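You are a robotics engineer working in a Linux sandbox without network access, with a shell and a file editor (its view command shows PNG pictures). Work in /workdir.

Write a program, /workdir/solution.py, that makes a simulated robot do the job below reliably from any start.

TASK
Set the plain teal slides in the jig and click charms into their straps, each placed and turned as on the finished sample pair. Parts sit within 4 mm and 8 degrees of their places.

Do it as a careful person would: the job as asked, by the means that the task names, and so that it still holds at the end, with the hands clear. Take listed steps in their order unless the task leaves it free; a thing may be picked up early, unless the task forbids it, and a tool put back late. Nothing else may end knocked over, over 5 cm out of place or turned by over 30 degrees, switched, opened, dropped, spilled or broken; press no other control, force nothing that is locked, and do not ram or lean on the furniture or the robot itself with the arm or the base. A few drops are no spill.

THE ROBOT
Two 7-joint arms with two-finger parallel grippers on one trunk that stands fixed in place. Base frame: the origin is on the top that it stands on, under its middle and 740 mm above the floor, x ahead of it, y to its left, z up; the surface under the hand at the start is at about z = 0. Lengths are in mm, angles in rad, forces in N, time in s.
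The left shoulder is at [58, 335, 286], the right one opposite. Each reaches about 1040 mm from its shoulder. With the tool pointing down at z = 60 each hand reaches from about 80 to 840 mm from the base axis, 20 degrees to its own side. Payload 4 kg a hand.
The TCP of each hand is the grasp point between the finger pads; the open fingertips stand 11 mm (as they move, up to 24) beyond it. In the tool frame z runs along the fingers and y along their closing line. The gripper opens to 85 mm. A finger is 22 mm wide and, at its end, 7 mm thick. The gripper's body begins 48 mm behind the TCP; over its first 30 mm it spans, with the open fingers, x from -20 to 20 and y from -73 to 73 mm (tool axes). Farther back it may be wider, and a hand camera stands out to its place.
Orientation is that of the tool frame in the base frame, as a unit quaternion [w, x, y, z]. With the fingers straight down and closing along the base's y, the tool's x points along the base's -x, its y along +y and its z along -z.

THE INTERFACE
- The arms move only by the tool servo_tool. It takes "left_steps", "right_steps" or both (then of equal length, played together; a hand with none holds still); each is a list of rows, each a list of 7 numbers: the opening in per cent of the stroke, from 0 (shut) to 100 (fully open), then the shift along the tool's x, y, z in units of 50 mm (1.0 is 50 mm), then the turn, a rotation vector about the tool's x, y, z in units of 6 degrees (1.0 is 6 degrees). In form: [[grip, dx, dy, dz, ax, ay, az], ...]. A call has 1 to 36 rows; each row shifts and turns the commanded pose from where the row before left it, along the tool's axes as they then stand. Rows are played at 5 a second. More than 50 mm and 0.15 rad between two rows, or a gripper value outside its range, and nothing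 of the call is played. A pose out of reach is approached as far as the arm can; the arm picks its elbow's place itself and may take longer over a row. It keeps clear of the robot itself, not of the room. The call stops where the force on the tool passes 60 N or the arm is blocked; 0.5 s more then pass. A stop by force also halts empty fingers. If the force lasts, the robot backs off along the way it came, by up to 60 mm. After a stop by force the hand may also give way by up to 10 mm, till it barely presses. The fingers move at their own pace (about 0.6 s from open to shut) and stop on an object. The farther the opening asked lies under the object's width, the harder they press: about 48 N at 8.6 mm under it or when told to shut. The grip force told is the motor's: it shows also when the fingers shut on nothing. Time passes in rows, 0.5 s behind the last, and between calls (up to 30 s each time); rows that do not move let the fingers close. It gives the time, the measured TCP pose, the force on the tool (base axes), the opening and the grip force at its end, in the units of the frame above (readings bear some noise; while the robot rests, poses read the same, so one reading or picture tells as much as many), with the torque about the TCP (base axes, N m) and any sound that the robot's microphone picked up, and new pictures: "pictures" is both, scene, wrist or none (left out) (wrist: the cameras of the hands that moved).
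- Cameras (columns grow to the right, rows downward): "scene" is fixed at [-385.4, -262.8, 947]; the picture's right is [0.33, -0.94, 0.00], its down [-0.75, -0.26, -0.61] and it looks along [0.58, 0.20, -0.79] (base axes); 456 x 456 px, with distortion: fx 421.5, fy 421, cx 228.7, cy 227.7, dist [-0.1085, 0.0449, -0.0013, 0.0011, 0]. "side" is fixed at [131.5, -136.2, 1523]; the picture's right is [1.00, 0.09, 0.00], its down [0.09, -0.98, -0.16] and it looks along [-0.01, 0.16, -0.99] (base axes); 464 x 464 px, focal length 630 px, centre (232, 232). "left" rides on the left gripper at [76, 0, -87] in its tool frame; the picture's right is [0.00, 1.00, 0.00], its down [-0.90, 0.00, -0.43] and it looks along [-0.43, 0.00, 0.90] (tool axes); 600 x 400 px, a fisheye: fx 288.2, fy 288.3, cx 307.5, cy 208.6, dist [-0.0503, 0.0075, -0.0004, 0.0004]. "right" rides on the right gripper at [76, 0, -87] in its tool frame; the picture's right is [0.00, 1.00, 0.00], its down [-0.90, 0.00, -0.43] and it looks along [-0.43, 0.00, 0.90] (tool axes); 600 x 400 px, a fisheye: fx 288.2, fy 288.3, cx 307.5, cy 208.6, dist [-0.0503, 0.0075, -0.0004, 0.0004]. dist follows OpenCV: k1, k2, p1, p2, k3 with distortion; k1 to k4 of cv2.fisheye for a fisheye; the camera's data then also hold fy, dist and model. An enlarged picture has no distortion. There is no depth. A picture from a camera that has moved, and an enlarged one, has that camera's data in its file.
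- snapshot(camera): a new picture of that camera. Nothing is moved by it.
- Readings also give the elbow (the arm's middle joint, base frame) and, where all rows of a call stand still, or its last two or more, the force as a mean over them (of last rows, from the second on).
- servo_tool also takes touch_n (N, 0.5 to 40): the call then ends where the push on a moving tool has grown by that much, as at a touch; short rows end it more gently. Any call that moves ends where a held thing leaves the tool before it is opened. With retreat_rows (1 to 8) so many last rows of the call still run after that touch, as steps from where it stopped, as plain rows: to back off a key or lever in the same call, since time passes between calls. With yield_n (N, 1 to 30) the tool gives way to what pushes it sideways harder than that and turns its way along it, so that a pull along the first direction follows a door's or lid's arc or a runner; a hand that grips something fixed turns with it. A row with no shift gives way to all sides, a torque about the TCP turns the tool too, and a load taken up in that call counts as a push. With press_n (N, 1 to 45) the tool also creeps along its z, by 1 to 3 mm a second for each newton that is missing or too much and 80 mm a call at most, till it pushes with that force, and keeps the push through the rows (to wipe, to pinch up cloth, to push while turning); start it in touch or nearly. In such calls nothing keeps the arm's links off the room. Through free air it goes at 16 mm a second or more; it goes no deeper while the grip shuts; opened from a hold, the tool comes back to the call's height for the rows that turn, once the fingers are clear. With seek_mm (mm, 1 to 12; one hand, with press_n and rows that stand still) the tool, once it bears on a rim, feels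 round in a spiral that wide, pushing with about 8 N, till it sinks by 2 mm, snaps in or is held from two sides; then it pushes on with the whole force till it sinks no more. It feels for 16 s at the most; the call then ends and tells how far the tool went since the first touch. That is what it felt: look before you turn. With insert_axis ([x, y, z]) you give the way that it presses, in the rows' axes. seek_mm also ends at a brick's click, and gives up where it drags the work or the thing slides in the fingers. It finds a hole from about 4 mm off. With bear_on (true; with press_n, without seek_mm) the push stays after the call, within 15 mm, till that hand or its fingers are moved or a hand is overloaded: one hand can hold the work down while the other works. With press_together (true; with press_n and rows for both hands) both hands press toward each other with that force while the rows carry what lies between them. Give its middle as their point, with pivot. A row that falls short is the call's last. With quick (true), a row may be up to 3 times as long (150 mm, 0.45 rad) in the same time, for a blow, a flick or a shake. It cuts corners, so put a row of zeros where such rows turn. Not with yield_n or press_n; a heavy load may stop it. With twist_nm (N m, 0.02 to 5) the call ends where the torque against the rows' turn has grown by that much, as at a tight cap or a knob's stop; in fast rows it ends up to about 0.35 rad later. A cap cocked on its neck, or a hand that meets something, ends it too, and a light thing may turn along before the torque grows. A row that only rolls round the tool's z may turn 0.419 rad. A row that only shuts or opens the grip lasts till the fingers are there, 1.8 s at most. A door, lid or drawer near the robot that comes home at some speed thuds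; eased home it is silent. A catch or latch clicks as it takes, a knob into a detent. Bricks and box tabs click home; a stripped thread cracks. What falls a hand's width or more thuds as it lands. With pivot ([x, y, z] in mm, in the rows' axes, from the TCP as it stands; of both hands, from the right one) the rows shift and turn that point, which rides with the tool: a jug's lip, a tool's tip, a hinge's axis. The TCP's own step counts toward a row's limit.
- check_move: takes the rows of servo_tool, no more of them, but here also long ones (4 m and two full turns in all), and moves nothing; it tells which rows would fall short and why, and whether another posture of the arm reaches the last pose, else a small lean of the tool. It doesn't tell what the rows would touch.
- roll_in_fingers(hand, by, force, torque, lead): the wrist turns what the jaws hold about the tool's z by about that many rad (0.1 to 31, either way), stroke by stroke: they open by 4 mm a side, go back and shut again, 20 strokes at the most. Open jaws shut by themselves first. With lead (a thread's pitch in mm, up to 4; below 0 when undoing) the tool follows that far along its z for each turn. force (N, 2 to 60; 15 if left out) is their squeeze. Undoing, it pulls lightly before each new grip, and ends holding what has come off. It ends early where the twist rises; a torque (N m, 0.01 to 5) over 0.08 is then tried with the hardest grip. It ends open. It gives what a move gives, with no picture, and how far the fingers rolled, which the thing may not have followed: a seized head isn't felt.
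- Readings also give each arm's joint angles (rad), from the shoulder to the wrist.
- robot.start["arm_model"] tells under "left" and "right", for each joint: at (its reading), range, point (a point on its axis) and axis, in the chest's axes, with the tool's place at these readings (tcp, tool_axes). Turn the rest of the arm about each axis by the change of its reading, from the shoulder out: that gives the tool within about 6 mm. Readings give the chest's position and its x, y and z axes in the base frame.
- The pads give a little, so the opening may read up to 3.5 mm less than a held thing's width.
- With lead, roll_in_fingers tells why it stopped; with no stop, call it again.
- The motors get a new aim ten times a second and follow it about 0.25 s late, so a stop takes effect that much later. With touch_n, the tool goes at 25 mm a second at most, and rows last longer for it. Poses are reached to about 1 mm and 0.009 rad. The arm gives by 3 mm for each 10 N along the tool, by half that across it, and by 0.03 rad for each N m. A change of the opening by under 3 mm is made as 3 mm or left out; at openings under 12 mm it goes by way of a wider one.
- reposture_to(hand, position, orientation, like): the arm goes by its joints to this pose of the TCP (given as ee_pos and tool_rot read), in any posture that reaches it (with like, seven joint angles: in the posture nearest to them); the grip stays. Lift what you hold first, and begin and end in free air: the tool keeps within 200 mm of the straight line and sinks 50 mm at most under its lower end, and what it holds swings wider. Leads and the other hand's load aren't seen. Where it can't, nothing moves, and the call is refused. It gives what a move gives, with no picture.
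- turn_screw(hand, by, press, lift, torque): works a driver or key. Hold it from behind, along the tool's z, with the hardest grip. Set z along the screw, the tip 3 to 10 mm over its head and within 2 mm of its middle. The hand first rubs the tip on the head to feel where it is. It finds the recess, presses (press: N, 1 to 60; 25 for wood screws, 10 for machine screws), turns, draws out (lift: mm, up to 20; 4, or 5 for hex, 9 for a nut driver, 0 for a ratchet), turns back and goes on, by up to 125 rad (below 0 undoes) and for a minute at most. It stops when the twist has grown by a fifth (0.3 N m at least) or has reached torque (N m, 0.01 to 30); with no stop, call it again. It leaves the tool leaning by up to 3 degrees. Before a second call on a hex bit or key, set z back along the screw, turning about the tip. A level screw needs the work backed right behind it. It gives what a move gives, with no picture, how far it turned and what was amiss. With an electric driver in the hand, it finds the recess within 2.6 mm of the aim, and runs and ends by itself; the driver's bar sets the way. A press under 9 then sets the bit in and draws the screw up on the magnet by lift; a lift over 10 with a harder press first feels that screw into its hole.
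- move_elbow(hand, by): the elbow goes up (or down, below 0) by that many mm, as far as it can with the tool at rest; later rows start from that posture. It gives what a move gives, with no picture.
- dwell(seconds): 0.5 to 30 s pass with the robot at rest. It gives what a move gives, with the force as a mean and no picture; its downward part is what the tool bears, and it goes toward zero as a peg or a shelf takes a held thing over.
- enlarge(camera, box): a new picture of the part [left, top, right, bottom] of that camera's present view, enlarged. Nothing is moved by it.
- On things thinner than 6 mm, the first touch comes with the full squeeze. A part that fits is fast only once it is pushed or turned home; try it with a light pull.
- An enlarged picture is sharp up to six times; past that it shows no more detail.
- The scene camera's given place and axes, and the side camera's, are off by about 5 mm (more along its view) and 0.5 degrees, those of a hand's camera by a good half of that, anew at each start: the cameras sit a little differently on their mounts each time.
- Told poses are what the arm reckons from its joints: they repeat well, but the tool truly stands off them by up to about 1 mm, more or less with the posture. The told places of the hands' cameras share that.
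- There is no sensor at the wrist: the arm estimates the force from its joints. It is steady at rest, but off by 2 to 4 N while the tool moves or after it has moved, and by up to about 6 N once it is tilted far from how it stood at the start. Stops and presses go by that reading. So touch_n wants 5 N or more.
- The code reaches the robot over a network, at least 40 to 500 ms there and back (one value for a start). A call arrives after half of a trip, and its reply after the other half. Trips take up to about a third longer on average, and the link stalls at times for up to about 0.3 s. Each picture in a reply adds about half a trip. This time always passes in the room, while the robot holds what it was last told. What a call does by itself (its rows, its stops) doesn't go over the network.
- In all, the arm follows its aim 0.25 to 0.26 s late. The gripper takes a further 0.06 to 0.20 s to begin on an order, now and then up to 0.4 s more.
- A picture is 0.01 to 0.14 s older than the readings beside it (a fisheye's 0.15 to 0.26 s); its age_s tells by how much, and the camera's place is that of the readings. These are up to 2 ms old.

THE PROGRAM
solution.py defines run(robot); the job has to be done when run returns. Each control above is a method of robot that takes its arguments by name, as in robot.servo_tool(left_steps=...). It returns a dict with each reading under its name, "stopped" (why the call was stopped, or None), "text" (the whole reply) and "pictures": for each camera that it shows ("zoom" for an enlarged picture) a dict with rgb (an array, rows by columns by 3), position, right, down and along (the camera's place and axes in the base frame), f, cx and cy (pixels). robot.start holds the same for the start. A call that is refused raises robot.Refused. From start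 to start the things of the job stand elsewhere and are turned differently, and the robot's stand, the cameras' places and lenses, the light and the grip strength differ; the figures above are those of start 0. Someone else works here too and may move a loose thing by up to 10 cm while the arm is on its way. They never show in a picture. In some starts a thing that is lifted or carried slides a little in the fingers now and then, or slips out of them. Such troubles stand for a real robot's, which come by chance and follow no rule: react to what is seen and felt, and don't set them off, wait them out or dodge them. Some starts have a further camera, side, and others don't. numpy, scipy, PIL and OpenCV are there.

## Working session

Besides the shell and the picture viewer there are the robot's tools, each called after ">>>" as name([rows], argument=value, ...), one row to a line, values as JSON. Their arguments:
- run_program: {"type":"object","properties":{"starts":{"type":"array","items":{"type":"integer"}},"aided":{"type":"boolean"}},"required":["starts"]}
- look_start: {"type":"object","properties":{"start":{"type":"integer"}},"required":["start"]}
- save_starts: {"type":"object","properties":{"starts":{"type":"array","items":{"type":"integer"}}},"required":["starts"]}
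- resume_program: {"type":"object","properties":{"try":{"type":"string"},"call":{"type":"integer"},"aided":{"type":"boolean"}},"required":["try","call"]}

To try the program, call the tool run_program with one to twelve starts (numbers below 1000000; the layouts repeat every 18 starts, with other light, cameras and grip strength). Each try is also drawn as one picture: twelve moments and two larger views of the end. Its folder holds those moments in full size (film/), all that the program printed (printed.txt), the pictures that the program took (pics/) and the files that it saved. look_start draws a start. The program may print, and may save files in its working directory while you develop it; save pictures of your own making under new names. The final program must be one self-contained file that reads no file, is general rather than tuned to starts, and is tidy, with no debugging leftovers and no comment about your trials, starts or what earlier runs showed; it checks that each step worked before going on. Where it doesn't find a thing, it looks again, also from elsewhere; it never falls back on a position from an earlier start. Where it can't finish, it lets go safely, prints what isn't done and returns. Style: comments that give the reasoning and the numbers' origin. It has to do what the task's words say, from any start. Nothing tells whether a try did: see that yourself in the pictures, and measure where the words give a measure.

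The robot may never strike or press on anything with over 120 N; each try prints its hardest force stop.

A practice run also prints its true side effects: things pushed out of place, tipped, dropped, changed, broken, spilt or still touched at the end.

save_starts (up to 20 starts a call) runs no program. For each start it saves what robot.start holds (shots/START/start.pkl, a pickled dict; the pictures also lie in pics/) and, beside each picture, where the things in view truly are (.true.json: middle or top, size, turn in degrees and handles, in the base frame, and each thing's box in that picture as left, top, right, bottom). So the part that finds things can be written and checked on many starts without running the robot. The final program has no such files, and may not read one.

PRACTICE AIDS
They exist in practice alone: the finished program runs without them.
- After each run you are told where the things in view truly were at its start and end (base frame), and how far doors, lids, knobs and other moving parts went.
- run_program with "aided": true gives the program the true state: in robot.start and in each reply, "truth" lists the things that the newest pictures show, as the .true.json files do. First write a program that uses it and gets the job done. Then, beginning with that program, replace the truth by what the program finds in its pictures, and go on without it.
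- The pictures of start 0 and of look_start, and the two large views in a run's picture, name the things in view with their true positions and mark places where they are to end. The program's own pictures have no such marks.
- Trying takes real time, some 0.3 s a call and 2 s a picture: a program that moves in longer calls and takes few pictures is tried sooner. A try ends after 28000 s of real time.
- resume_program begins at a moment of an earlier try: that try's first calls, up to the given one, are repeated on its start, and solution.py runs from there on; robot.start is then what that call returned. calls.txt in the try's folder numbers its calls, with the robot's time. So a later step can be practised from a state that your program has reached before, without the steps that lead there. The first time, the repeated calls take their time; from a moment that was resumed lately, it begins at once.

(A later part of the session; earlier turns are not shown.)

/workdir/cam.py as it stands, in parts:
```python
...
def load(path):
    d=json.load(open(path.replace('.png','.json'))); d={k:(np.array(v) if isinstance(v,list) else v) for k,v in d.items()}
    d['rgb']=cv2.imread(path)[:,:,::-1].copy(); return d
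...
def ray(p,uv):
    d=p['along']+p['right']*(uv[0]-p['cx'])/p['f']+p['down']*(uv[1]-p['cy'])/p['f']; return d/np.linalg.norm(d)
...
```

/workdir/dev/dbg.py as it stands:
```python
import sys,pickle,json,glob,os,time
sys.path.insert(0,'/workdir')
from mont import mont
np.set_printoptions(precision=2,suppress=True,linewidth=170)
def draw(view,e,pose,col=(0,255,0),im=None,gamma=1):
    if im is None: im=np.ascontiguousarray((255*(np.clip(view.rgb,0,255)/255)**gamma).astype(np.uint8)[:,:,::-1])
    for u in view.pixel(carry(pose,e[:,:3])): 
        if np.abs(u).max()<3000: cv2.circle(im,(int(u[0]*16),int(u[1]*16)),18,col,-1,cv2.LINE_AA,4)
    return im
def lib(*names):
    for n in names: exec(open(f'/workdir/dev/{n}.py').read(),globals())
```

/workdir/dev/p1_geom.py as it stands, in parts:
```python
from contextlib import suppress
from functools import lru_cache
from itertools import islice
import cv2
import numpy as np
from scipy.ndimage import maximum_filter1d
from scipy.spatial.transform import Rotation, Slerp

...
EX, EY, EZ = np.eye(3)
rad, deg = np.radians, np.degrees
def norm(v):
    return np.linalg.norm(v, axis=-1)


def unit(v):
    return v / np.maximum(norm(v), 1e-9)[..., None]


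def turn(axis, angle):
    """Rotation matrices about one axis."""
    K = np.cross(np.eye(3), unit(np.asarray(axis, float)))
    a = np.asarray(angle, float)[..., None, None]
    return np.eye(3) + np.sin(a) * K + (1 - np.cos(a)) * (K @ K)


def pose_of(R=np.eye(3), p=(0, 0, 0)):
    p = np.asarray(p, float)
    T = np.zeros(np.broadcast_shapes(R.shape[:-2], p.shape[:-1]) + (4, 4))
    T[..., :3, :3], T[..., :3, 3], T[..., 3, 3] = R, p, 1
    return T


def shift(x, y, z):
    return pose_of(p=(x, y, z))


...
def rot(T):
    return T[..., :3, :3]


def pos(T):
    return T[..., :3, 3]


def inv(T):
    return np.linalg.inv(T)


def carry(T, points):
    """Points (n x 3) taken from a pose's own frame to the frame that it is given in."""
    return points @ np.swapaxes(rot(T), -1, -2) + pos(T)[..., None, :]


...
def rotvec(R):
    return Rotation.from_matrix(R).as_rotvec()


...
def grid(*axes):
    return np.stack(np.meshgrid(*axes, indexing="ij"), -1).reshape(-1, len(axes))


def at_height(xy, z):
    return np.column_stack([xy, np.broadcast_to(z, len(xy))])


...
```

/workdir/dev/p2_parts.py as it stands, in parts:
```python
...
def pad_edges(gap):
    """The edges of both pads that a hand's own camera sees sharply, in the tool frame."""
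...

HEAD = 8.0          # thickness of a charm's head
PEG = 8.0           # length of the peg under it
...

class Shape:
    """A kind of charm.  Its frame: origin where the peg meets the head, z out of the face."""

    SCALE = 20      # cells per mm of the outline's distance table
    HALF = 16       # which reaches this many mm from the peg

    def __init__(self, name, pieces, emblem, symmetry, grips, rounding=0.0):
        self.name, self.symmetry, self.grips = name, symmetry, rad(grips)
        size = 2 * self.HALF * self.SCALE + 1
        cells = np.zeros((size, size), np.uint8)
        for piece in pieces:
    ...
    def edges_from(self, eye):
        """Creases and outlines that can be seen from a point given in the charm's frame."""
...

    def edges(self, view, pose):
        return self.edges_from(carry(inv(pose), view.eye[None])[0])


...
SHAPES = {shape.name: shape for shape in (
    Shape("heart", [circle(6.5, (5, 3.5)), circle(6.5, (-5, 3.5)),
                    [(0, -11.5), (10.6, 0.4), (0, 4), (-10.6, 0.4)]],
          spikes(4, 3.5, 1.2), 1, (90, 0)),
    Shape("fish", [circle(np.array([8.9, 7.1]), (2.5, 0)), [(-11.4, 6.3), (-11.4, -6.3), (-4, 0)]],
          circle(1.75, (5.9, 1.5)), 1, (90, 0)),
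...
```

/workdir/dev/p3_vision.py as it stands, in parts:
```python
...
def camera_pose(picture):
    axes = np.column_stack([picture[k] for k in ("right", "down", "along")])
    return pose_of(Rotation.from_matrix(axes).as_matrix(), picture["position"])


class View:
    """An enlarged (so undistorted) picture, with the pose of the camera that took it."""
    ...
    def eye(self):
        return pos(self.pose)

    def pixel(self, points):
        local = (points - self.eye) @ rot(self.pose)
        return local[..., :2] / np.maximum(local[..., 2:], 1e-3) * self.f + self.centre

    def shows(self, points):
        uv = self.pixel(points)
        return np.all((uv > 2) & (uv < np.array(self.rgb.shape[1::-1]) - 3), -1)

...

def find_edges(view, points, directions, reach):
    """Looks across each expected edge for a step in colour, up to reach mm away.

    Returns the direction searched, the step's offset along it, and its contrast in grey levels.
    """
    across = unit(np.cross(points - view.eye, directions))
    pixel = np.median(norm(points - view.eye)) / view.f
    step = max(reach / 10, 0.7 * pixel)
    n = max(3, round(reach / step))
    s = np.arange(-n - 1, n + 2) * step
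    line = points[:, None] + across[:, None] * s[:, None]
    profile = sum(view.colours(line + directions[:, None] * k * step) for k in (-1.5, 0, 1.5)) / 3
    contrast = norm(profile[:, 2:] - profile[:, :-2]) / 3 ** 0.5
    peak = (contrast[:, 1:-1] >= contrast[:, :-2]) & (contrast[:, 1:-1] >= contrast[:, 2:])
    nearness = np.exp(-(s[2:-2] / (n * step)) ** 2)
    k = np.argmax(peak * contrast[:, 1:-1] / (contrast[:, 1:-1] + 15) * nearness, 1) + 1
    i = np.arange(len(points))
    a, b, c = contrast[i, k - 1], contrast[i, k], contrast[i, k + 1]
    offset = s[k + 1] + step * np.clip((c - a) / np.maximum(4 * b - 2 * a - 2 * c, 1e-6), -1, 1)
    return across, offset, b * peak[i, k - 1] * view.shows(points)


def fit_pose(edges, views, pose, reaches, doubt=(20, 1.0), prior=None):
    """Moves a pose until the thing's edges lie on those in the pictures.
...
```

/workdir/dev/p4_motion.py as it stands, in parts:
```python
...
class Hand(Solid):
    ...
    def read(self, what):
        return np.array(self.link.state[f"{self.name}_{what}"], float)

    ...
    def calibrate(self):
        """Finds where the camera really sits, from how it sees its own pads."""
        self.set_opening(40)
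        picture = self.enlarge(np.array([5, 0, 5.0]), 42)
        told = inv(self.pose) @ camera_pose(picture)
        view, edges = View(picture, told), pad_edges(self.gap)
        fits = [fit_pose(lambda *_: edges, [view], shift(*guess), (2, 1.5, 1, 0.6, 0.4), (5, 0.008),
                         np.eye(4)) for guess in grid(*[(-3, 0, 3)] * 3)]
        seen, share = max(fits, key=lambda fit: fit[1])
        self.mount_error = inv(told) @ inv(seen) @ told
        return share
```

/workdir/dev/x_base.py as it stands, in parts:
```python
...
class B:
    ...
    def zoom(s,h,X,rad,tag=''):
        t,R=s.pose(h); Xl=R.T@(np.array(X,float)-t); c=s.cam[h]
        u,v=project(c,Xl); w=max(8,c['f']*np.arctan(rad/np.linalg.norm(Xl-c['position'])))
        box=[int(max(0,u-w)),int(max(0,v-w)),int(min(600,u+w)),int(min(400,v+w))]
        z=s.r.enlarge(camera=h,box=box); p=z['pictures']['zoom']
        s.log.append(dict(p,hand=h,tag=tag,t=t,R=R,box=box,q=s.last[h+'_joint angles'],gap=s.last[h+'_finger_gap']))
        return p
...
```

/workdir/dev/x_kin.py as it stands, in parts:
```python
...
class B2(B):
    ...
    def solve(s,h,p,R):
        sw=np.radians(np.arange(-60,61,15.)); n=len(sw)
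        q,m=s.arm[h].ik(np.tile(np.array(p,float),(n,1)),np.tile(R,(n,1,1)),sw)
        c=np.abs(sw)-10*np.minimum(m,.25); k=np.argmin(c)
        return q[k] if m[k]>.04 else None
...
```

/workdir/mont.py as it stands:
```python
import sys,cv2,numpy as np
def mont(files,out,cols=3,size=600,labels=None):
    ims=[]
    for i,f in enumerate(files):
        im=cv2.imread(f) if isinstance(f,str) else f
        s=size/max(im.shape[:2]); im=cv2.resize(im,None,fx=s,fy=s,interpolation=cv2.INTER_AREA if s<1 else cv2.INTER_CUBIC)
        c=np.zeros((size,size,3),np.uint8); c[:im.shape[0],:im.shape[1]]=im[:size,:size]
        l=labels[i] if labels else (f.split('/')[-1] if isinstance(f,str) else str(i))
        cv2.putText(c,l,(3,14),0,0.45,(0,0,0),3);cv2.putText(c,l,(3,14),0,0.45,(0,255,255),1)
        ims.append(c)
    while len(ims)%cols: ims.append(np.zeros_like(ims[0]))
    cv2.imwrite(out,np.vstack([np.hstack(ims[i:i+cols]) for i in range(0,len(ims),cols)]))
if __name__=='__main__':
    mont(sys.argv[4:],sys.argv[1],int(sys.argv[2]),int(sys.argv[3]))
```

```bash
cd /workdir && cat > /tmp/h.py <<'EOF'
exec(open('/workdir/dev/p1_geom.py').read()); exec(open('/workdir/dev/dbg.py').read()); lib('p2_parts','p3_vision','p4_motion')
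def logs(pat='00[67]_*'):
    for f in sorted(glob.glob(f'/workdir/runs/{pat}/log.pkl')): yield f.split('/')[-2],pickle.load(open(f,'rb'))
def V(v): return View(v['pic'],v['pose'])
EOF
cat > /tmp/t.py <<'EOF'
exec(open('/tmp/h.py').read())
ims=[];lab=[]
for n,d in logs('007*'):
    for v in d['views'][:2]:
        told=inv(v['tool'])@camera_pose(v['pic']); view=View(v['pic'],told); e=pad_edges(v['gap'])
        t=time.time()
        fits=[fit_pose(lambda *_: e,[view],shift(*(rot(told)@g)),(2,1.5,1,.6,.4),(6,.008),np.eye(4)) for g in grid((-4,0,4),(-4,0,4),(-6,0,6))]
        s,sh=max(fits,key=lambda f:f[1]); print(n,v['hand'],pos(inv(told)@inv(s)@told),deg(rotvec(rot(s))),round(sh,2),sum(norm(pos(f[0])-pos(s))<.3 for f in fits),round(time.time()-t,1))
        ims.append(draw(view,e[::3],s,gamma=.5)[130:470]); lab.append(n)
mont(ims[:8],'/tmp/a.png',3,600,lab)
EOF
python /tmp/t.py
```

```text
007_start1 left [ 3.24  1.61 -0.32] [ 0.15 -0.29 -0.  ] 1.0 3 0.8
007_start1 right [ 1.31  4.42 -0.96] [-0.04 -0.07  0.17] 0.74 1 0.8
007_start10 left [-0.91 -0.71 -1.32] [-0.07 -0.31 -0.42] 0.96 1 0.8
007_start10 right [-1.36  0.26  0.6 ] [ 0.05 -0.02 -0.26] 1.0 2 0.8
007_start12 left [-1.51  3.74  3.39] [ 0.22 -0.3   0.21] 1.0 2 0.9
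007_start12 right [ 1.31 -0.23 -1.96] [-0.09 -0.24  0.1 ] 0.88 1 0.8
007_start14 left [-6.3   4.6   2.86] [0.05 0.26 1.56] 0.56 1 0.9
007_start14 right [0.11 1.91 7.34] [-0.04 -0.17 -0.24] 1.0 1 0.7
007_start15 left [-0.66  0.36 -3.06] [-0.16  0.13 -0.45] 0.55 1 0.7
007_start15 right [-0.32  4.13 -1.78] [ 0.19 -0.39 -0.15] 1.0 3 0.7
007_start17 left [ 3.83  0.87 -0.42] [-0.15 -0.3   0.12] 1.0 3 0.8
007_start17 right [-0.5  -0.29  5.99] [-0.37 -0.16  0.15] 1.0 2 0.8
007_start7 left [-0.91 -1.32 -8.35] [ 0.11  0.17 -0.52] 0.68 1 1.0
007_start7 right [-1.19  1.05  3.41] [ 0.02  0.   -0.14] 0.87 1 0.8
007_start9 left [-1.1   1.17 -7.88] [-0.08 -0.16 -0.12] 1.0 1 0.8
007_start9 right [-0.35  0.28 -2.69] [-0.4  -0.11  0.17] 1.0 3 0.7
```

View /tmp/a.png

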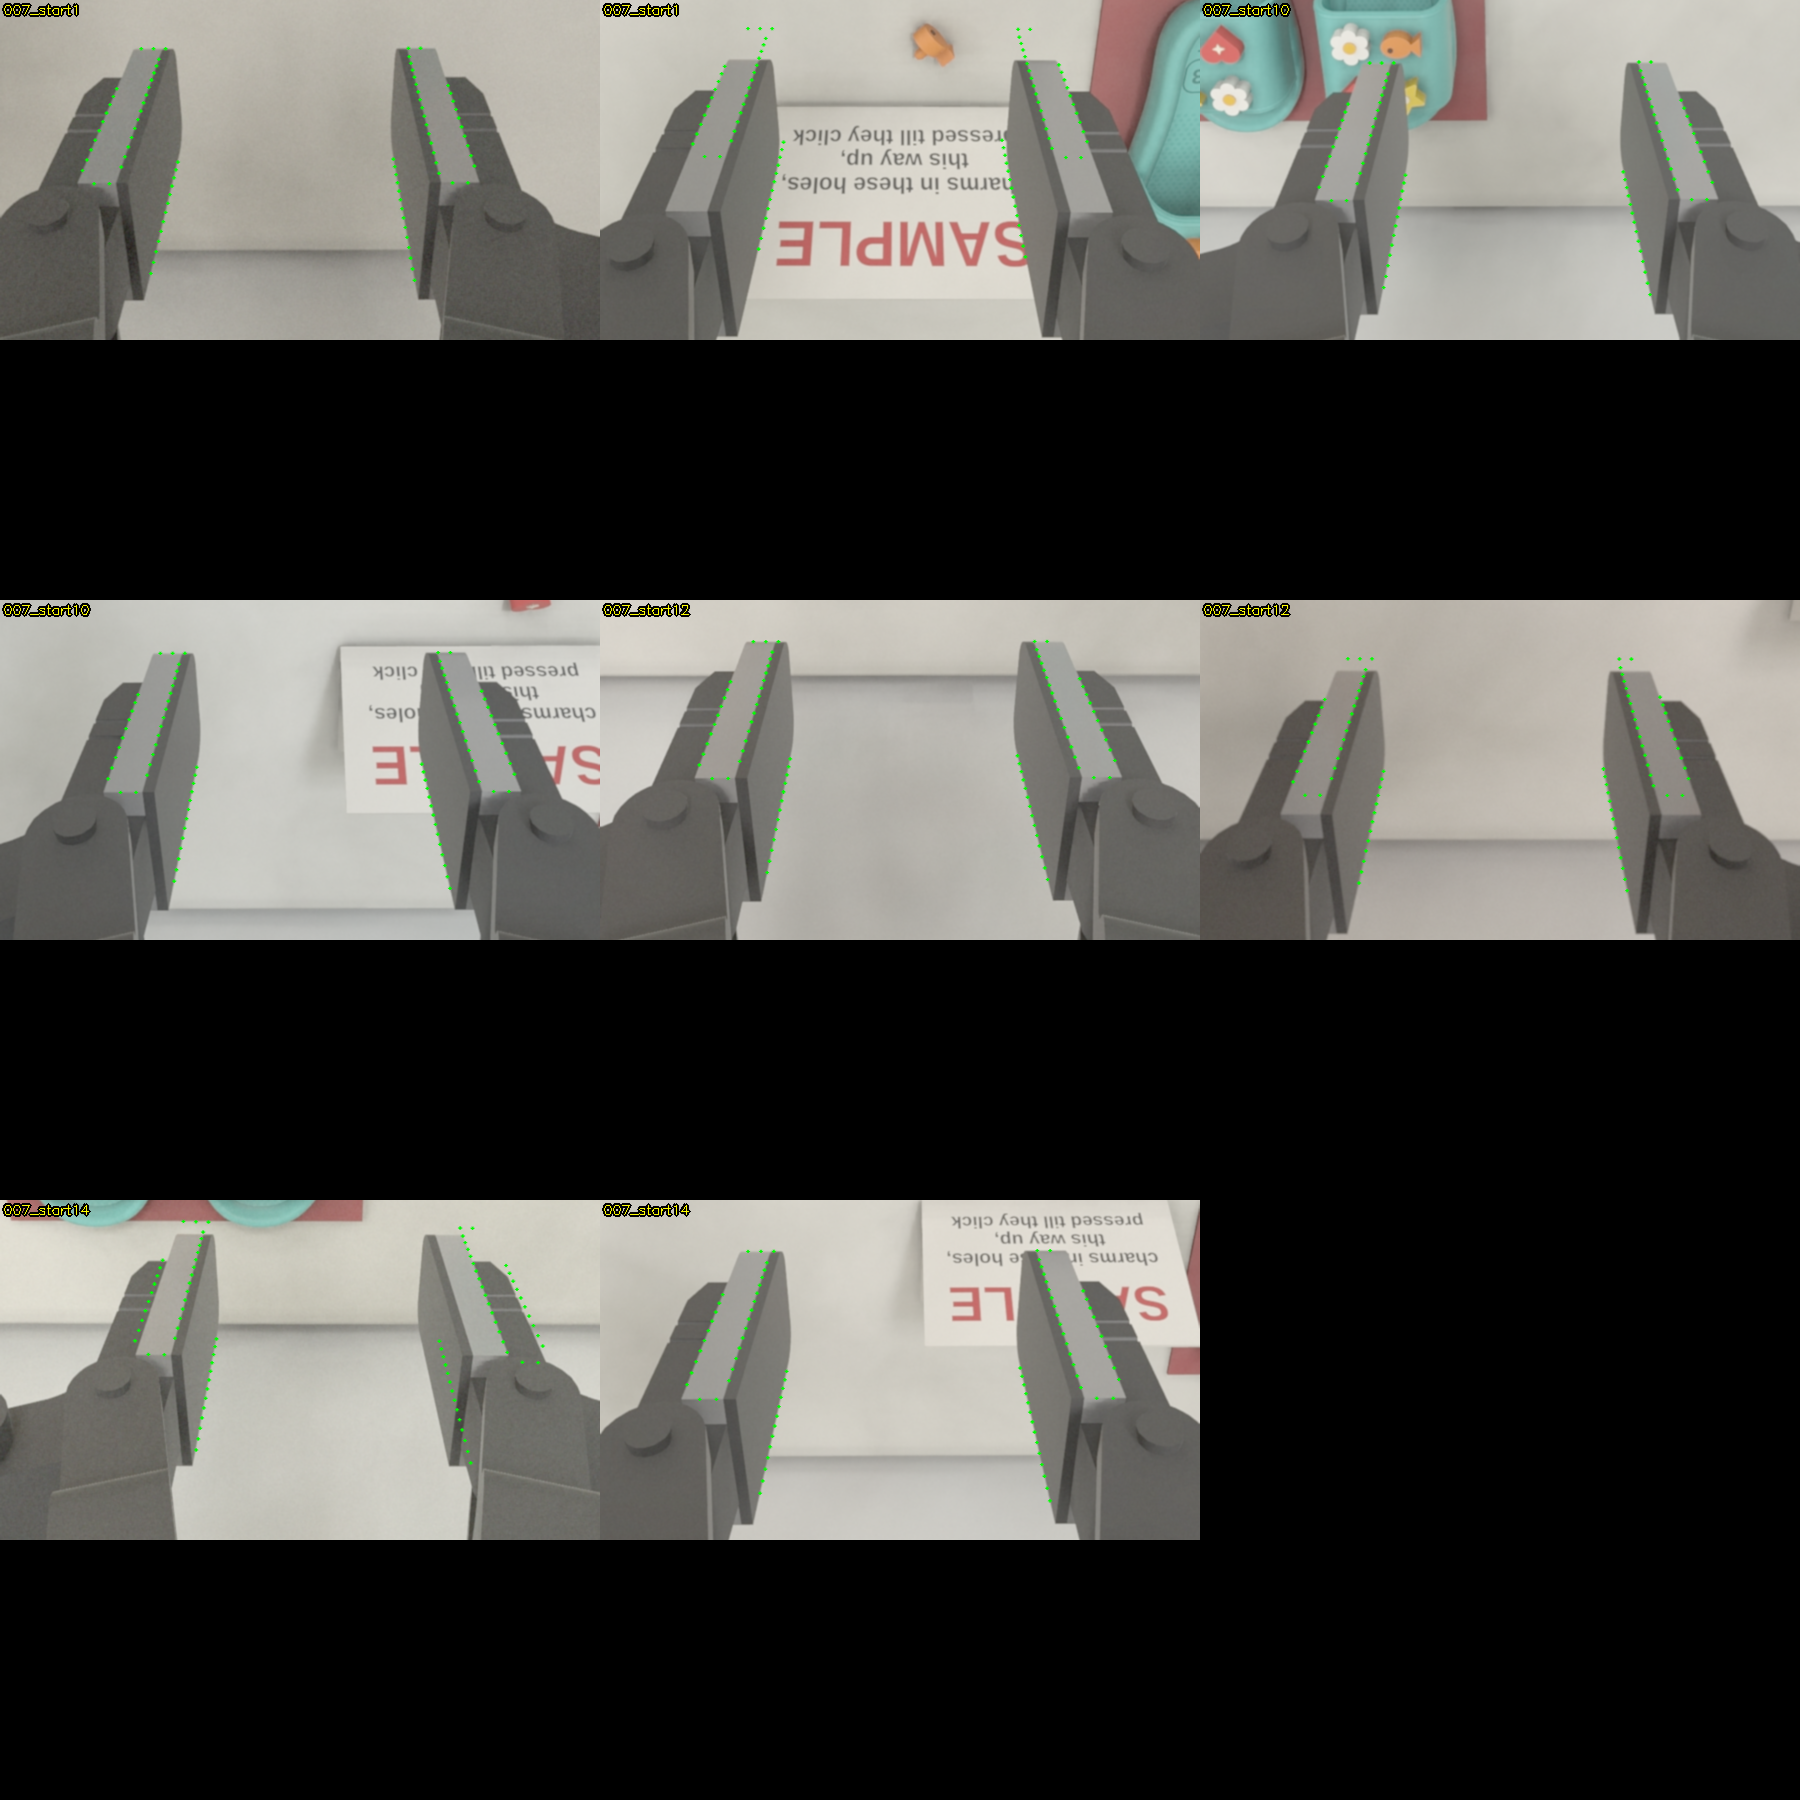

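```bash
cd /workdir && python - <<'EOF'
s=open('dev/p3_vision.py').read()
s=s.replace('''def find_edges(''','''class EdgeMap:
    """How near each spot of a picture is to an edge, for eight directions, in coarse cells."""

    BORDER = 12     # empty cells round it, so that shifted outlines stay inside

    def __init__(self, view, cell):
        self.view, self.cell = view, cell       # cell: in pixels
        fine = cv2.resize(view.rgb, None, fx=3 / cell, fy=3 / cell, interpolation=cv2.INTER_AREA)
        gx, gy = (cv2.Scharr(fine, cv2.CV_32F, *d) / 16 for d in ((1, 0), (0, 1)))
        xx, xy, yy = (np.mean(a * b, 2) for a, b in ((gx, gx), (gx, gy), (gy, gy)))
        strength = np.hypot(xx - yy, 2 * xy)
        angle, strength = np.arctan2(2 * xy, xx - yy) + np.pi, strength / (strength + 9 ** 2)
        layers = []
        for k in range(8):
            layer = strength * np.maximum(np.cos(angle - k * np.pi / 4), 0) ** 2
            layer = cv2.GaussianBlur(cv2.dilate(layer, np.ones((3, 3))), (0, 0), 1.2)
            layers.append(np.pad(layer[1::3, 1::3], self.BORDER))
        self.layers = np.array(layers, np.float32)

    def match(self, points, directions, reach):
        """Slides each set of edges by up to reach cells; gives its best score and shift (px)."""
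        uv = self.view.pixel(points)
        du, dv = np.moveaxis(self.view.pixel(points + directions) - uv, -1, 0)
        layer = np.round(np.arctan2(dv, du) * 8 / np.pi).astype(int) % 8
        width = 2 * reach + 1
        windows = sliding_window_view(self.layers, (width, width), (1, 2))
        corner = np.floor((uv + 0.5) / self.cell).astype(int) + self.BORDER - reach
        u, v = np.moveaxis(np.clip(corner, 0, np.array(windows.shape[2:0:-1]) - 1), -1, 0)
        total = sum(windows[layer[:, i], v[:, i], u[:, i]] for i in range(u.shape[1]))
        total = total.reshape(len(points), -1) / u.shape[1]
        best = total.argmax(1)
        return total.max(1), (np.column_stack([best % width, best // width]) - reach) * self.cell


def meeting_point(views, pixels):
    """The point nearest to one ray from each view."""
    across = [np.eye(3) - np.outer(ray, ray) for ray in map(View.ray, views, pixels)]
    return np.linalg.solve(sum(across), sum(a @ view.eye for a, view in zip(across, views)))


def find_edges(''').replace('''    def shows(self''','''    def ray(self, pixel):
        return unit(rot(self.pose) @ np.r_[pixel - self.centre, self.f])

    def shows(self''')
open('dev/p3_vision.py','w').write(s)
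s=open('dev/p1_geom.py').read()
s=s.replace('import numpy as np\n','import numpy as np\nfrom numpy.lib.stride_tricks import sliding_window_view\n')
open('dev/p1_geom.py','w').write(s)
s=open('dev/p3_vision.py').read()
s+='''

def mount_error(view, gap):
    """Where a hand's camera really sits, from how it sees its own pads; and how well they fit.

    The view has the camera's told pose in the tool frame.  That is off by some millimetres, most
    of all along the line of sight.
    """
    edges, near = pad_edges(gap), EdgeMap(view, view.f / 130)
    offsets = grid(*[np.arange(-n, n + 0.1, step) for n, step in ((8, 0.8), (8, 0.8), (16, 2))])
    offsets = offsets @ rot(view.pose).T
    score = near.match(edges[::2, :3] + offsets[:, None], edges[::2, 3:], 0)[0]
    fits = [fit_pose(lambda *_: edges, [view], shift(*offset), (1, 0.6, 0.4, 0.4), (6, 0.008), np.eye(4))
            for offset in offsets[np.argsort(-score)[:12]]]
    pads, share = max(fits, key=lambda fit: fit[1])
    return inv(pads @ view.pose) @ pads @ inv(pads) @ view.pose, share
'''
s=s.replace("return inv(pads @ view.pose) @ pads @ inv(pads) @ view.pose, share","return inv(pads @ view.pose) @ view.pose, share")
open('dev/p3_vision.py','w').write(s)
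s=open('dev/p4_motion.py').read()
a=s.index('        told = inv(self.pose) @ camera_pose(picture)')
s=s[:a]+'''        self.mount_error, share = mount_error(View(picture, inv(self.pose) @ camera_pose(picture)), self.gap)
        return share
'''
open('dev/p4_motion.py','w').write(s)
EOF
cat > /tmp/t.py <<'EOF'
exec(open('/tmp/h.py').read())
import cam
for n,d in logs():
    if d['views'][0]['tag']!='cal':
        fs=sorted(glob.glob(f'/workdir/runs/{n}/pics/*zoom.png'))[:2]; cs=[c for c in d['calls'] if c[0]=='servo_tool'][:2]
        for f,c,h in zip(fs,cs,('left','right')):
            r=c[2]; T=pose_of(Rotation.from_quat(np.roll(r[h+'_tool_rot'],-1)).as_matrix(),r[h+'_ee_pos'])
            d['views'].insert(h=='right',dict(tag='cal',hand=h,pic=cam.load(f),tool=T,gap=r[h+'_finger_gap'],p=None))
    E={}
    for v in d['views'][:2]:
        told=inv(v['tool'])@camera_pose(v['pic']); t=time.time()
        e,sh=mount_error(View(v['pic'],told),v['gap']); E[v['hand']]=e
        print(n,v['hand'],pos(e),deg(rotvec(rot(e))),round(sh,2),round(time.time()-t,1))
    for v in d['views']: v['pose']=camera_pose(v['pic'])@E[v['hand']]
    pickle.dump(d,open(f'/tmp/log_{n}.pkl','wb'))
EOF
python /tmp/t.py; mkdir -p data; mv /tmp/log_*.pkl data/
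```

```text
006_start13 left [-0.96  0.77 -1.36] [0.22 0.34 0.09] 1.0 0.8
006_start13 right [4.22 2.22 4.74] [ 0.27  0.22 -0.08] 1.0 0.6
006_start2 left [-1.62  0.91 -0.17] [ 0.01 -0.08  0.15] 1.0 0.6
006_start2 right [-1.01  0.23  6.44] [ 0.28 -0.1  -0.13] 1.0 0.6
007_start1 left [ 3.24  1.61 -0.32] [0.29 0.13 0.07] 1.0 0.7
007_start1 right [1.34 0.47 8.01] [ 0.26  0.02 -0.17] 0.99 0.7
007_start10 left [-0.99 -0.64 -1.3 ] [ 0.35 -0.22  0.28] 1.0 0.8
007_start10 right [-1.36  0.26  0.6 ] [ 0.03 -0.06  0.25] 1.0 0.6
007_start12 left [-1.51  3.74  3.39] [ 0.3   0.29 -0.09] 1.0 0.6
007_start12 right [ 1.3  -1.18  1.23] [ 0.58 -0.04 -0.14] 1.0 1.0
007_start14 left [-2.41  2.36 -8.54] [-0.03  0.   -0.1 ] 1.0 0.8
007_start14 right [0.11 1.91 7.34] [ 0.17 -0.14  0.2 ] 1.0 0.9
007_start15 left [-1.96  1.89  0.66] [ 0.23 -0.15 -0.09] 1.0 0.7
007_start15 right [-0.31  4.12 -1.78] [0.38 0.11 0.22] 1.0 0.7
007_start17 left [ 3.83  0.87 -0.42] [ 0.3  -0.09 -0.17] 1.0 0.6
007_start17 right [-0.5  -0.28  5.99] [ 0.17 -0.27 -0.29] 1.0 0.7
007_start7 left [-2.38  0.51 -4.58] [0.32 0.14 0.1 ] 1.0 0.7
007_start7 right [-1.16 -1.26  8.74] [ 0.14 -0.05  0.17] 1.0 0.7
007_start9 left [-1.1   1.17 -7.88] [ 0.16 -0.13  0.08] 1.0 0.8
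007_start9 right [-0.35  0.28 -2.69] [ 0.11 -0.29 -0.33] 1.0 0.7
```

```bash
cd /workdir && cat > /tmp/h.py <<'EOF'
exec(open('/workdir/dev/p1_geom.py').read()); exec(open('/workdir/dev/dbg.py').read()); lib('p2_parts','p3_vision','p4_motion')
def logs(pat='*'):
    for f in sorted(glob.glob(f'/workdir/data/log_{pat}.pkl')): yield f.split('log_')[-1][:-4],pickle.load(open(f,'rb'))
def V(v): return View(v['pic'],v['pose'])
def groups(d,word='charm'):
    g={}
    for v in d['views']:
        if word in v['tag']: g.setdefault((v['tag'].split()[0],tuple(v['p']),v['hand']),[]).append(v)
    return g
EOF
python - <<'EOF'
s=open('/workdir/dev/p2_parts.py').read()
s=s.replace("HEAD = 8.0 ","HEAD = 8.6 ")
s=s.replace('''    def edges(self, view, pose):''','''    @cached_property
    def looks(self):
        """For each line of sight, 80 of the edges that it shows, about the head's middle."""
        seen = [self.edges_from(200 * sight) for sight in SIGHTS]
        picks = [e[np.linspace(0, len(e) - 1, 80).astype(int)] for e in seen]
        return np.array(picks) - np.r_[MIDDLE, 0, 0, 0]

    @cached_property
    def attitudes(self):
        """All ways in which it can be turned, 15 degrees apart."""
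        leans = np.array([turn(np.cross(EZ, sight), np.arccos(sight[2])) for sight in SIGHTS])
        spins = np.linspace(0, 2 * np.pi / self.symmetry, -(-24 // self.symmetry), endpoint=False)
        return (leans[:, None] @ turn(EZ, spins)).reshape(-1, 3, 3)

    def edges(self, view, pose):''').replace('''

class Shape:''','''MIDDLE = EZ * HEAD / 2


def sphere(n):
    """Evenly spread directions."""
    z, angle = np.linspace(-1, 1, 2 * n + 1)[1::2], np.arange(n) * np.pi * (3 - 5 ** 0.5)
    return at_height(np.column_stack([np.cos(angle), np.sin(angle)]) * np.sqrt(1 - z * z)[:, None], z)


SIGHTS = sphere(200)


class Shape:''')
open('/workdir/dev/p2_parts.py','w').write(s)
s=open('/workdir/dev/p1_geom.py').read()
s=s.replace('from functools import lru_cache','from functools import cached_property, lru_cache')
open('/workdir/dev/p1_geom.py','w').write(s)
EOF
cat > /tmp/sc.py <<'EOF'
def search_charm(shape, views, centre, keep=8):
    R, total, shifts = shape.attitudes, 0, []
    for view in views:
        e = shape.looks[np.argmax((view.eye - centre) @ R @ SIGHTS.T, 1)]
        near = EdgeMap(view, view.f / norm(view.eye - centre))
        score, by = near.match(carry(pose_of(R, centre), e[..., :3]), carry(pose_of(R), e[..., 3:]), 5)
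        total, shifts = total + score, shifts + [by + view.pixel(centre)]
    fits = []
    for _ in range(keep):
        i = np.argmax(total); s0=total[i]/len(views)
        pose = pose_of(R[i], meeting_point(views, [s[i] for s in shifts]) - R[i] @ MIDDLE)
        fits.append((*fit_pose(shape.edges, views, pose, (2.5, 1.5, 1, 0.6)),s0))
        total[np.einsum("nij,ij->n", R, R[i]) > 1 + 2 * np.cos(rad(25))] = 0
    return fits
EOF
cat > /tmp/t.py <<'EOF'
exec(open('/tmp/h.py').read()); exec(open('/tmp/sc.py').read())
out={}
for n,d in logs():
    for (name,p,hand),vs in groups(d).items():
        if len(vs)<3: continue
        views=[V(v) for v in vs]; t=time.time()
        fits=search_charm(SHAPES[name],views,np.array(p))
        k=int(np.argmax([f[1] for f in fits])); T,sh,s0=fits[k]
        tr=[x for x in d['truth'] if tuple(x['centre'])==p][0]
        low=carry(T,SHAPES[name].skin)[:,2].min()
        other=max([f[1] for f in fits if f[0][:3,2]@T[:3,2]<.97]+[0])
        print(n,name,p,k,'sh %.2f other %.2f s0 %.2f'%(sh,other,s0),'tilt %.1f'%deg(np.arccos(T[2,2])),tr['tilt'],'low %.2f z %.2f'%(low,T[2,3]),'%.1fs'%(time.time()-t))
        out[(n,name,p,hand)]=T
pickle.dump(out,open('/workdir/data/poses.pkl','wb'))
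EOF
python /tmp/t.py | sed 's/np.float64//g; s/00._start//'
```

```text
13 fish ((234.0), (-335.0), (7.0)) 3 sh 0.86 other 0.72 s0 0.54 tilt 89.0 90 low -0.57 z 6.44 2.3s
13 star ((318.0), (-289.0), (9.0)) 0 sh 0.86 other 0.77 s0 0.56 tilt 1.5 0 low 0.21 z 8.25 1.5s
13 star ((61.0), (-241.0), (9.0)) 4 sh 0.63 other 0.59 s0 0.43 tilt 2.1 0 low 0.85 z 8.91 0.9s
13 flower ((437.0), (-197.0), (9.0)) 3 sh 0.58 other 0.48 s0 0.42 tilt 1.8 0 low -0.46 z 7.58 1.5s
13 fish ((51.0), (-167.0), (7.0)) 0 sh 0.77 other 0.65 s0 0.56 tilt 91.0 90 low -1.27 z 6.23 1.8s
13 heart ((285.0), (-139.0), (8.0)) 0 sh 0.72 other 0.61 s0 0.57 tilt 44.2 45 low 0.51 z 7.52 2.0s
13 heart ((58.0), (-90.0), (8.0)) 0 sh 0.83 other 0.66 s0 0.67 tilt 43.9 45 low -1.21 z 5.75 1.6s
13 flower ((101.0), (54.0), (9.0)) 1 sh 0.78 other 0.69 s0 0.59 tilt 179.3 180 low -0.75 z 8.70 1.0s
2 star ((339.0), (-211.0), (9.0)) 3 sh 0.98 other 0.88 s0 0.48 tilt 0.8 0 low -0.61 z 7.42 1.0s
2 fish ((359.0), (-149.0), (7.0)) 0 sh 0.93 other 0.00 s0 0.65 tilt 90.0 90 low -0.66 z 6.71 1.9s
2 heart ((189.0), (-139.0), (11.0)) 0 sh 0.76 other 0.61 s0 0.63 tilt 89.8 90 low -0.80 z 9.24 1.8s
2 flower ((84.0), (-42.0), (9.0)) 0 sh 0.88 other 0.71 s0 0.61 tilt 0.3 0 low 0.12 z 8.13 1.0s
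2 fish ((378.0), (7.0), (11.0)) 0 sh 0.73 other 0.67 s0 0.61 tilt 136.7 137 low 0.01 z 11.22 2.0s
2 flower ((429.0), (8.0), (9.0)) 0 sh 0.80 other 0.65 s0 0.65 tilt 0.7 0 low -0.68 z 7.34 0.9s
2 heart ((269.0), (15.0), (9.0)) 0 sh 0.93 other 0.76 s0 0.73 tilt 2.3 3 low -0.46 z 7.60 1.7s
2 star ((151.0), (130.0), (9.0)) 3 sh 0.98 other 0.88 s0 0.53 tilt 0.2 0 low -0.50 z 7.50 1.5s
1 star ((375.0), (-111.0), (9.0)) 3 sh 0.96 other 0.88 s0 0.47 tilt 0.7 0 low -0.42 z 7.60 1.1s
1 fish ((334.0), (-59.0), (7.0)) 0 sh 0.87 other 0.71 s0 0.64 tilt 89.9 90 low -0.67 z 6.66 1.9s
1 star ((145.0), (-2.0), (9.0)) 1 sh 0.87 other 0.84 s0 0.52 tilt 0.5 0 low -0.11 z 7.91 1.1s
1 fish ((503.0), (38.0), (7.0)) 0 sh 0.66 other 0.56 s0 0.68 tilt 90.5 90 low -0.09 z 7.05 1.8s
1 flower ((24.0), (83.0), (9.0)) 4 sh 0.89 other 0.77 s0 0.43 tilt 0.7 0 low 0.50 z 8.52 1.0s
1 flower ((230.0), (115.0), (8.0)) 0 sh 0.85 other 0.73 s0 0.60 tilt 42.1 42 low 0.38 z 7.43 1.0s
1 heart ((50.0), (192.0), (8.0)) 0 sh 0.73 other 0.31 s0 0.53 tilt 45.9 45 low -0.37 z 6.85 1.6s
1 heart ((157.0), (311.0), (8.0)) 0 sh 0.74 other 0.59 s0 0.50 tilt 44.7 45 low 0.55 z 7.60 1.9s
10 heart ((413.0), (-355.0), (11.0)) 0 sh 0.62 other 0.54 s0 0.68 tilt 89.7 90 low -0.35 z 9.67 2.0s
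10 fish ((119.0), (-275.0), (7.0)) 0 sh 0.82 other 0.64 s0 0.70 tilt 90.9 90 low -0.73 z 6.79 1.6s
10 heart ((504.0), (-246.0), (8.0)) 0 sh 0.76 other 0.64 s0 0.55 tilt 44.9 45 low 0.21 z 7.28 1.6s
10 flower ((142.0), (-218.0), (9.0)) 0 sh 0.95 other 0.81 s0 0.53 tilt 0.6 0 low -0.22 z 7.80 1.2s
10 star ((346.0), (-191.0), (11.0)) 0 sh 0.79 other 0.52 s0 0.68 tilt 90.6 90 low -0.15 z 10.47 1.0s
10 fish ((175.0), (-168.0), (7.0)) 0 sh 0.17 other 0.17 s0 0.19 tilt 125.9 90 low -5.19 z 9.13 3.0s
10 flower ((67.0), (-124.0), (9.0)) 5 sh 0.88 other 0.75 s0 0.43 tilt 0.9 0 low -0.31 z 7.72 1.4s
10 star ((81.0), (-26.0), (9.0)) 4 sh 0.89 other 0.82 s0 0.39 tilt 0.7 0 low 0.13 z 8.15 1.0s
12 heart ((228.0), (-479.0), (11.0)) 0 sh 0.75 other 0.00 s0 0.61 tilt 89.3 90 low -1.10 z 8.93 1.8s
12 fish ((454.0), (-478.0), (7.0)) 0 sh 0.54 other 0.50 s0 0.64 tilt 89.7 90 low -1.25 z 6.10 1.7s
12 star ((55.0), (-438.0), (9.0)) 0 sh 0.98 other 0.90 s0 0.73 tilt 0.6 0 low 0.05 z 8.06 1.1s
12 flower ((438.0), (-352.0), (9.0)) 5 sh 0.67 other 0.56 s0 0.42 tilt 2.1 0 low -0.65 z 7.40 0.9s
12 flower ((235.0), (-288.0), (9.0)) 0 sh 0.74 other 0.66 s0 0.65 tilt 0.8 0 low 0.04 z 8.06 0.9s
12 heart ((15.0), (-250.0), (8.0)) 0 sh 0.49 other 0.39 s0 0.53 tilt 44.7 45 low -1.79 z 5.26 1.8s
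12 star ((78.0), (-191.0), (9.0)) 0 sh 0.55 other 0.54 s0 0.68 tilt 2.6 0 low 0.07 z 8.13 1.2s
12 fish ((121.0), (-122.0), (7.0)) 0 sh 0.88 other 0.72 s0 0.64 tilt 90.4 90 low -0.48 z 6.55 2.2s
14 flower ((193.0), (-360.0), (9.0)) 0 sh 0.64 other 0.59 s0 0.58 tilt 1.3 0 low 0.77 z 8.81 0.9s
14 star ((380.0), (-357.0), (9.0)) 0 sh 0.97 other 0.86 s0 0.63 tilt 0.8 0 low 0.95 z 8.98 0.9s
14 star ((123.0), (-259.0), (9.0)) 0 sh 0.95 other 0.87 s0 0.68 tilt 0.6 0 low -0.38 z 7.64 1.1s
14 heart ((504.0), (-257.0), (8.0)) 0 sh 0.55 other 0.43 s0 0.62 tilt 44.6 45 low 0.54 z 7.59 2.0s
14 fish ((315.0), (-194.0), (9.0)) 0 sh 0.80 other 0.80 s0 0.66 tilt 179.2 180 low -0.01 z 9.43 2.4s
14 fish ((395.0), (-189.0), (7.0)) 0 sh 0.67 other 0.51 s0 0.73 tilt 91.5 90 low 0.31 z 7.52 2.4s
14 heart ((124.0), (-119.0), (11.0)) 0 sh 0.69 other 0.53 s0 0.56 tilt 90.2 90 low -1.37 z 8.63 2.0s
14 flower ((69.0), (-64.0), (9.0)) 0 sh 0.83 other 0.69 s0 0.59 tilt 1.2 0 low -0.67 z 7.36 1.0s
15 heart ((240.0), (-334.0), (8.0)) 0 sh 0.65 other 0.53 s0 0.57 tilt 43.2 45 low -0.89 z 6.11 2.4s
15 heart ((226.0), (-308.0), (11.0)) 7 sh 0.68 other 0.00 s0 0.51 tilt 90.0 90 low -0.27 z 9.71 2.3s
15 star ((63.0), (-247.0), (9.0)) 2 sh 0.93 other 0.84 s0 0.53 tilt 0.7 0 low -0.56 z 7.46 1.4s
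15 fish ((444.0), (-201.0), (7.0)) 0 sh 0.71 other 0.61 s0 0.70 tilt 86.7 90 low -0.77 z 6.59 1.8s
15 fish ((6.0), (-100.0), (7.0)) 0 sh 0.63 other 0.60 s0 0.66 tilt 90.4 90 low -1.29 z 5.79 2.0s
15 flower ((84.0), (-100.0), (9.0)) 7 sh 0.79 other 0.66 s0 0.39 tilt 0.8 0 low 0.20 z 8.22 1.6s
15 star ((113.0), (-45.0), (9.0)) 4 sh 0.77 other 0.71 s0 0.47 tilt 0.8 0 low -0.96 z 7.07 2.0s
15 flower ((84.0), (58.0), (9.0)) 0 sh 0.75 other 0.64 s0 0.63 tilt 1.2 0 low -0.66 z 7.38 1.0s
17 heart ((299.0), (-347.0), (8.0)) 0 sh 0.77 other 0.63 s0 0.56 tilt 45.1 45 low -0.21 z 6.87 1.7s
17 star ((463.0), (-325.0), (9.0)) 0 sh 0.92 other 0.83 s0 0.50 tilt 0.6 0 low 0.07 z 8.09 1.2s
17 fish ((341.0), (-278.0), (7.0)) 0 sh 0.84 other 0.58 s0 0.70 tilt 89.2 90 low -1.12 z 6.29 2.0s
17 heart ((254.0), (-268.0), (14.0)) 2 sh 0.83 other 0.68 s0 0.51 tilt 6.3 5 low 5.02 z 13.16 1.9s
17 fish ((493.0), (-189.0), (7.0)) 0 sh 0.63 other 0.54 s0 0.65 tilt 88.4 90 low -0.71 z 6.61 1.9s
17 star ((307.0), (-138.0), (11.0)) 0 sh 0.79 other 0.72 s0 0.53 tilt 89.7 90 low -0.59 z 9.96 1.5s
17 flower ((442.0), (-119.0), (7.0)) 0 sh 0.55 other 0.50 s0 0.56 tilt 42.5 43 low -1.16 z 6.13 1.2s
17 flower ((138.0), (-34.0), (9.0)) 0 sh 0.60 other 0.53 s0 0.56 tilt 0.9 0 low -0.65 z 7.38 1.0s
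7 star ((359.0), (-112.0), (9.0)) 1 sh 0.80 other 0.73 s0 0.52 tilt 0.6 0 low 0.68 z 8.70 1.0s
7 fish ((348.0), (-66.0), (7.0)) 1 sh 0.71 other 0.59 s0 0.54 tilt 89.1 90 low -0.35 z 7.00 2.0s
7 flower ((121.0), (13.0), (9.0)) 0 sh 0.80 other 0.67 s0 0.65 tilt 1.4 0 low 0.39 z 8.43 1.0s
7 heart ((445.0), (126.0), (7.0)) 3 sh 0.78 other 0.63 s0 0.56 tilt 90.3 90 low 0.06 z 7.96 2.0s
7 fish ((20.0), (162.0), (7.0)) 0 sh 0.87 other 0.71 s0 0.67 tilt 90.4 90 low 1.15 z 8.21 2.0s
7 heart ((88.0), (188.0), (8.0)) 0 sh 0.68 other 0.57 s0 0.66 tilt 44.9 45 low 0.42 z 7.48 2.0s
7 flower ((147.0), (220.0), (9.0)) 5 sh 0.86 other 0.76 s0 0.51 tilt 179.7 180 low -0.27 z 9.15 1.2s
7 star ((130.0), (237.0), (9.0)) 4 sh 0.82 other 0.78 s0 0.49 tilt 0.8 0 low 1.19 z 9.22 1.2s
9 flower ((242.0), (-299.0), (9.0)) 5 sh 0.88 other 0.71 s0 0.40 tilt 1.1 0 low 1.62 z 9.65 1.1s
9 flower ((348.0), (-275.0), (9.0)) 0 sh 0.82 other 0.66 s0 0.59 tilt 1.1 0 low 0.49 z 8.52 1.2s
9 fish ((107.0), (-223.0), (7.0)) 4 sh 0.66 other 0.28 s0 0.48 tilt 89.8 90 low 0.87 z 8.31 1.7s
9 star ((498.0), (-120.0), (9.0)) 2 sh 0.73 other 0.68 s0 0.46 tilt 1.3 0 low 0.36 z 8.40 1.0s
9 fish ((150.0), (-114.0), (7.0)) 0 sh 0.87 other 0.70 s0 0.58 tilt 89.9 90 low -0.76 z 6.61 2.7s
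9 heart ((216.0), (-90.0), (8.0)) 0 sh 0.63 other 0.51 s0 0.54 tilt 44.8 45 low -0.19 z 6.86 2.1s
9 heart ((362.0), (-85.0), (6.0)) 0 sh 0.76 other 0.64 s0 0.59 tilt 53.6 54 low 0.32 z 6.67 2.0s
9 star ((118.0), (15.0), (9.0)) 0 sh 0.79 other 0.72 s0 0.48 tilt 0.6 0 low 0.22 z 8.24 1.1s
```

```bash
cd /workdir && cat > /tmp/t.py <<'EOF'
exec(open('/tmp/h.py').read())
P=pickle.load(open('data/poses.pkl','rb'))
NB=40
acc={k:[0,0] for k in SHAPES}; ims=[]
for n,d in logs():
    for (name,p,hand),vs in groups(d).items():
        if (n,name,p,hand) not in P or (name=='fish' and p[0]==175): continue
        S=SHAPES[name]; T=P[(n,name,p,hand)]; views=[V(v) for v in vs]
        Js=[];Ds=[];bs=[];ws=[]
        for iv,view in enumerate(views):
            Tv,_=fit_pose(S.edges,[view],T,(.8,.6),(1,.01))
            e=S.edges(view,Tv); pts=carry(Tv,e[:,:3]); ac,off,con=find_edges(view,pts,e[:,3:]@rot(Tv).T,.8)
            a=ac@rot(Tv); z=e[:,2]; r=norm(e[:,:2]); radial=np.c_[unit(e[:,:2]),0*z]
            rim=(r>4.5)&(z>-.01)&(z<HEAD+.01); emb=z>HEAD+.01; tip=z<-PEG+.01; peg=~rim&~emb&~tip
            k=np.argmin(norm(e[:,None,:2]-S.rim),1); out=np.c_[S.outward[k],0*z]
            if name=='fish': radial[emb]=np.c_[unit(e[emb,:2]-S.emblem.mean(0)),0*z[emb]]
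            D=np.zeros((len(e),11+NB))
            D[:,0]=a[:,2]*(abs(z-HEAD)<.01); D[:,1]=a[:,2]*emb; D[:,2]=a[:,2]*tip; ar=np.sum(a*radial,1)
            D[:,3]=ar*tip; D[:,4]=ar*emb; D[:,5]=ar*peg*(z>-2); D[:,6]=ar*peg*(z<=-2)*(z>-4); D[:,7]=ar*peg*(z<=-4)*(z>-6); D[:,8]=ar*peg*(z<=-6)
            if name=='fish': D[:,9]=a[:,0]*emb; D[:,10]=a[:,1]*emb
            ang=(np.arctan2(e[:,1],e[:,0])%(2*np.pi/S.symmetry))*S.symmetry/(2*np.pi)
            D[np.arange(len(e)),11+(ang*NB).astype(int)%NB]=np.sum(a*out,1)*rim
            J=np.zeros((len(e),3+9)); J[:,:3]=np.cross(pts-pos(Tv),ac); J[:,3+3*iv:6+3*iv]=ac+1e-9
            sight=unit(pos(Tv)-view.eye); J[:,3+3*iv:6+3*iv]-=np.outer(ac@sight,sight)
            Js.append(J);Ds.append(D);bs.append(off);ws.append(con**2/(con**2+10**2)*(con>6)/(1+(off/.5)**2))
        J,D,b,w=np.vstack(Js),np.vstack(Ds),np.concatenate(bs),np.concatenate(ws)
        H=np.linalg.inv(J.T*w@J+1e-3*np.eye(12)); B=J.T*w@D
        acc[name][0]+=D.T*w@D-B.T@H@B; acc[name][1]+=D.T@(w*b)-B.T@H@(J.T@(w*b))
for name,(A,b) in acc.items():
    x=np.linalg.solve(A+np.eye(len(b))*2,b); print(name,'head,embz,tipz,tipr,embr,peg0-2,2-4,4-6,6-8,ex,ey',x[:11]); print('   rim',x[11:])
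EOF
python /tmp/t.py
```

```text
heart head,embz,tipz,tipr,embr,peg0-2,2-4,4-6,6-8,ex,ey [ 0.32  0.32 -0.01  0.14  0.17 -0.03 -0.01 -0.02  0.08  0.    0.  ]
   rim [-0.04 -0.05 -0.06 -0.05 -0.04 -0.02 -0.03  0.01  0.03  0.02  0.06  0.03  0.01  0.02  0.    0.01 -0.02 -0.04 -0.06 -0.04 -0.06 -0.03 -0.02 -0.01  0.   -0.    0.01  0.
  0.   -0.02 -0.   -0.01 -0.01 -0.   -0.    0.01  0.01  0.03 -0.01 -0.03]
fish head,embz,tipz,tipr,embr,peg0-2,2-4,4-6,6-8,ex,ey [ 0.22  0.11 -0.03  0.08  0.13 -0.02 -0.03 -0.04  0.07  0.06  0.15]
   rim [ 0.   -0.02 -0.03 -0.02 -0.02 -0.04 -0.02 -0.05 -0.05 -0.05 -0.06 -0.04 -0.07 -0.04 -0.04 -0.05 -0.08  0.    0.01 -0.02 -0.02 -0.    0.01  0.09  0.04  0.04  0.02  0.06
  0.04  0.06  0.04 -0.01 -0.02 -0.01  0.02  0.04  0.   -0.03 -0.   -0.02]
star head,embz,tipz,tipr,embr,peg0-2,2-4,4-6,6-8,ex,ey [ 0.23  0.27 -0.06  0.1  -0.01 -0.03 -0.   -0.02  0.09  0.    0.  ]
   rim [-0.01  0.   -0.02 -0.    0.01 -0.01 -0.   -0.02 -0.03 -0.05 -0.05 -0.04 -0.05 -0.02 -0.03 -0.03 -0.03 -0.03 -0.01 -0.03 -0.03 -0.02 -0.04 -0.02 -0.02 -0.05 -0.01 -0.03
 -0.02 -0.03 -0.02 -0.02 -0.02  0.   -0.01 -0.02  0.   -0.01 -0.02 -0.02]
flower head,embz,tipz,tipr,embr,peg0-2,2-4,4-6,6-8,ex,ey [ 0.25  0.16 -0.03  0.09  0.03  0.03 -0.02 -0.01  0.17  0.    0.  ]
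   rim [-0.01 -0.03 -0.04 -0.    0.01  0.01  0.01 -0.01  0.    0.01  0.03  0.03 -0.01  0.01  0.02  0.03  0.02  0.02  0.02  0.05  0.03  0.05  0.04  0.02  0.04  0.04  0.04  0.03
  0.05  0.02  0.04  0.   -0.    0.04  0.02  0.02  0.02 -0.04 -0.04 -0.01]
```

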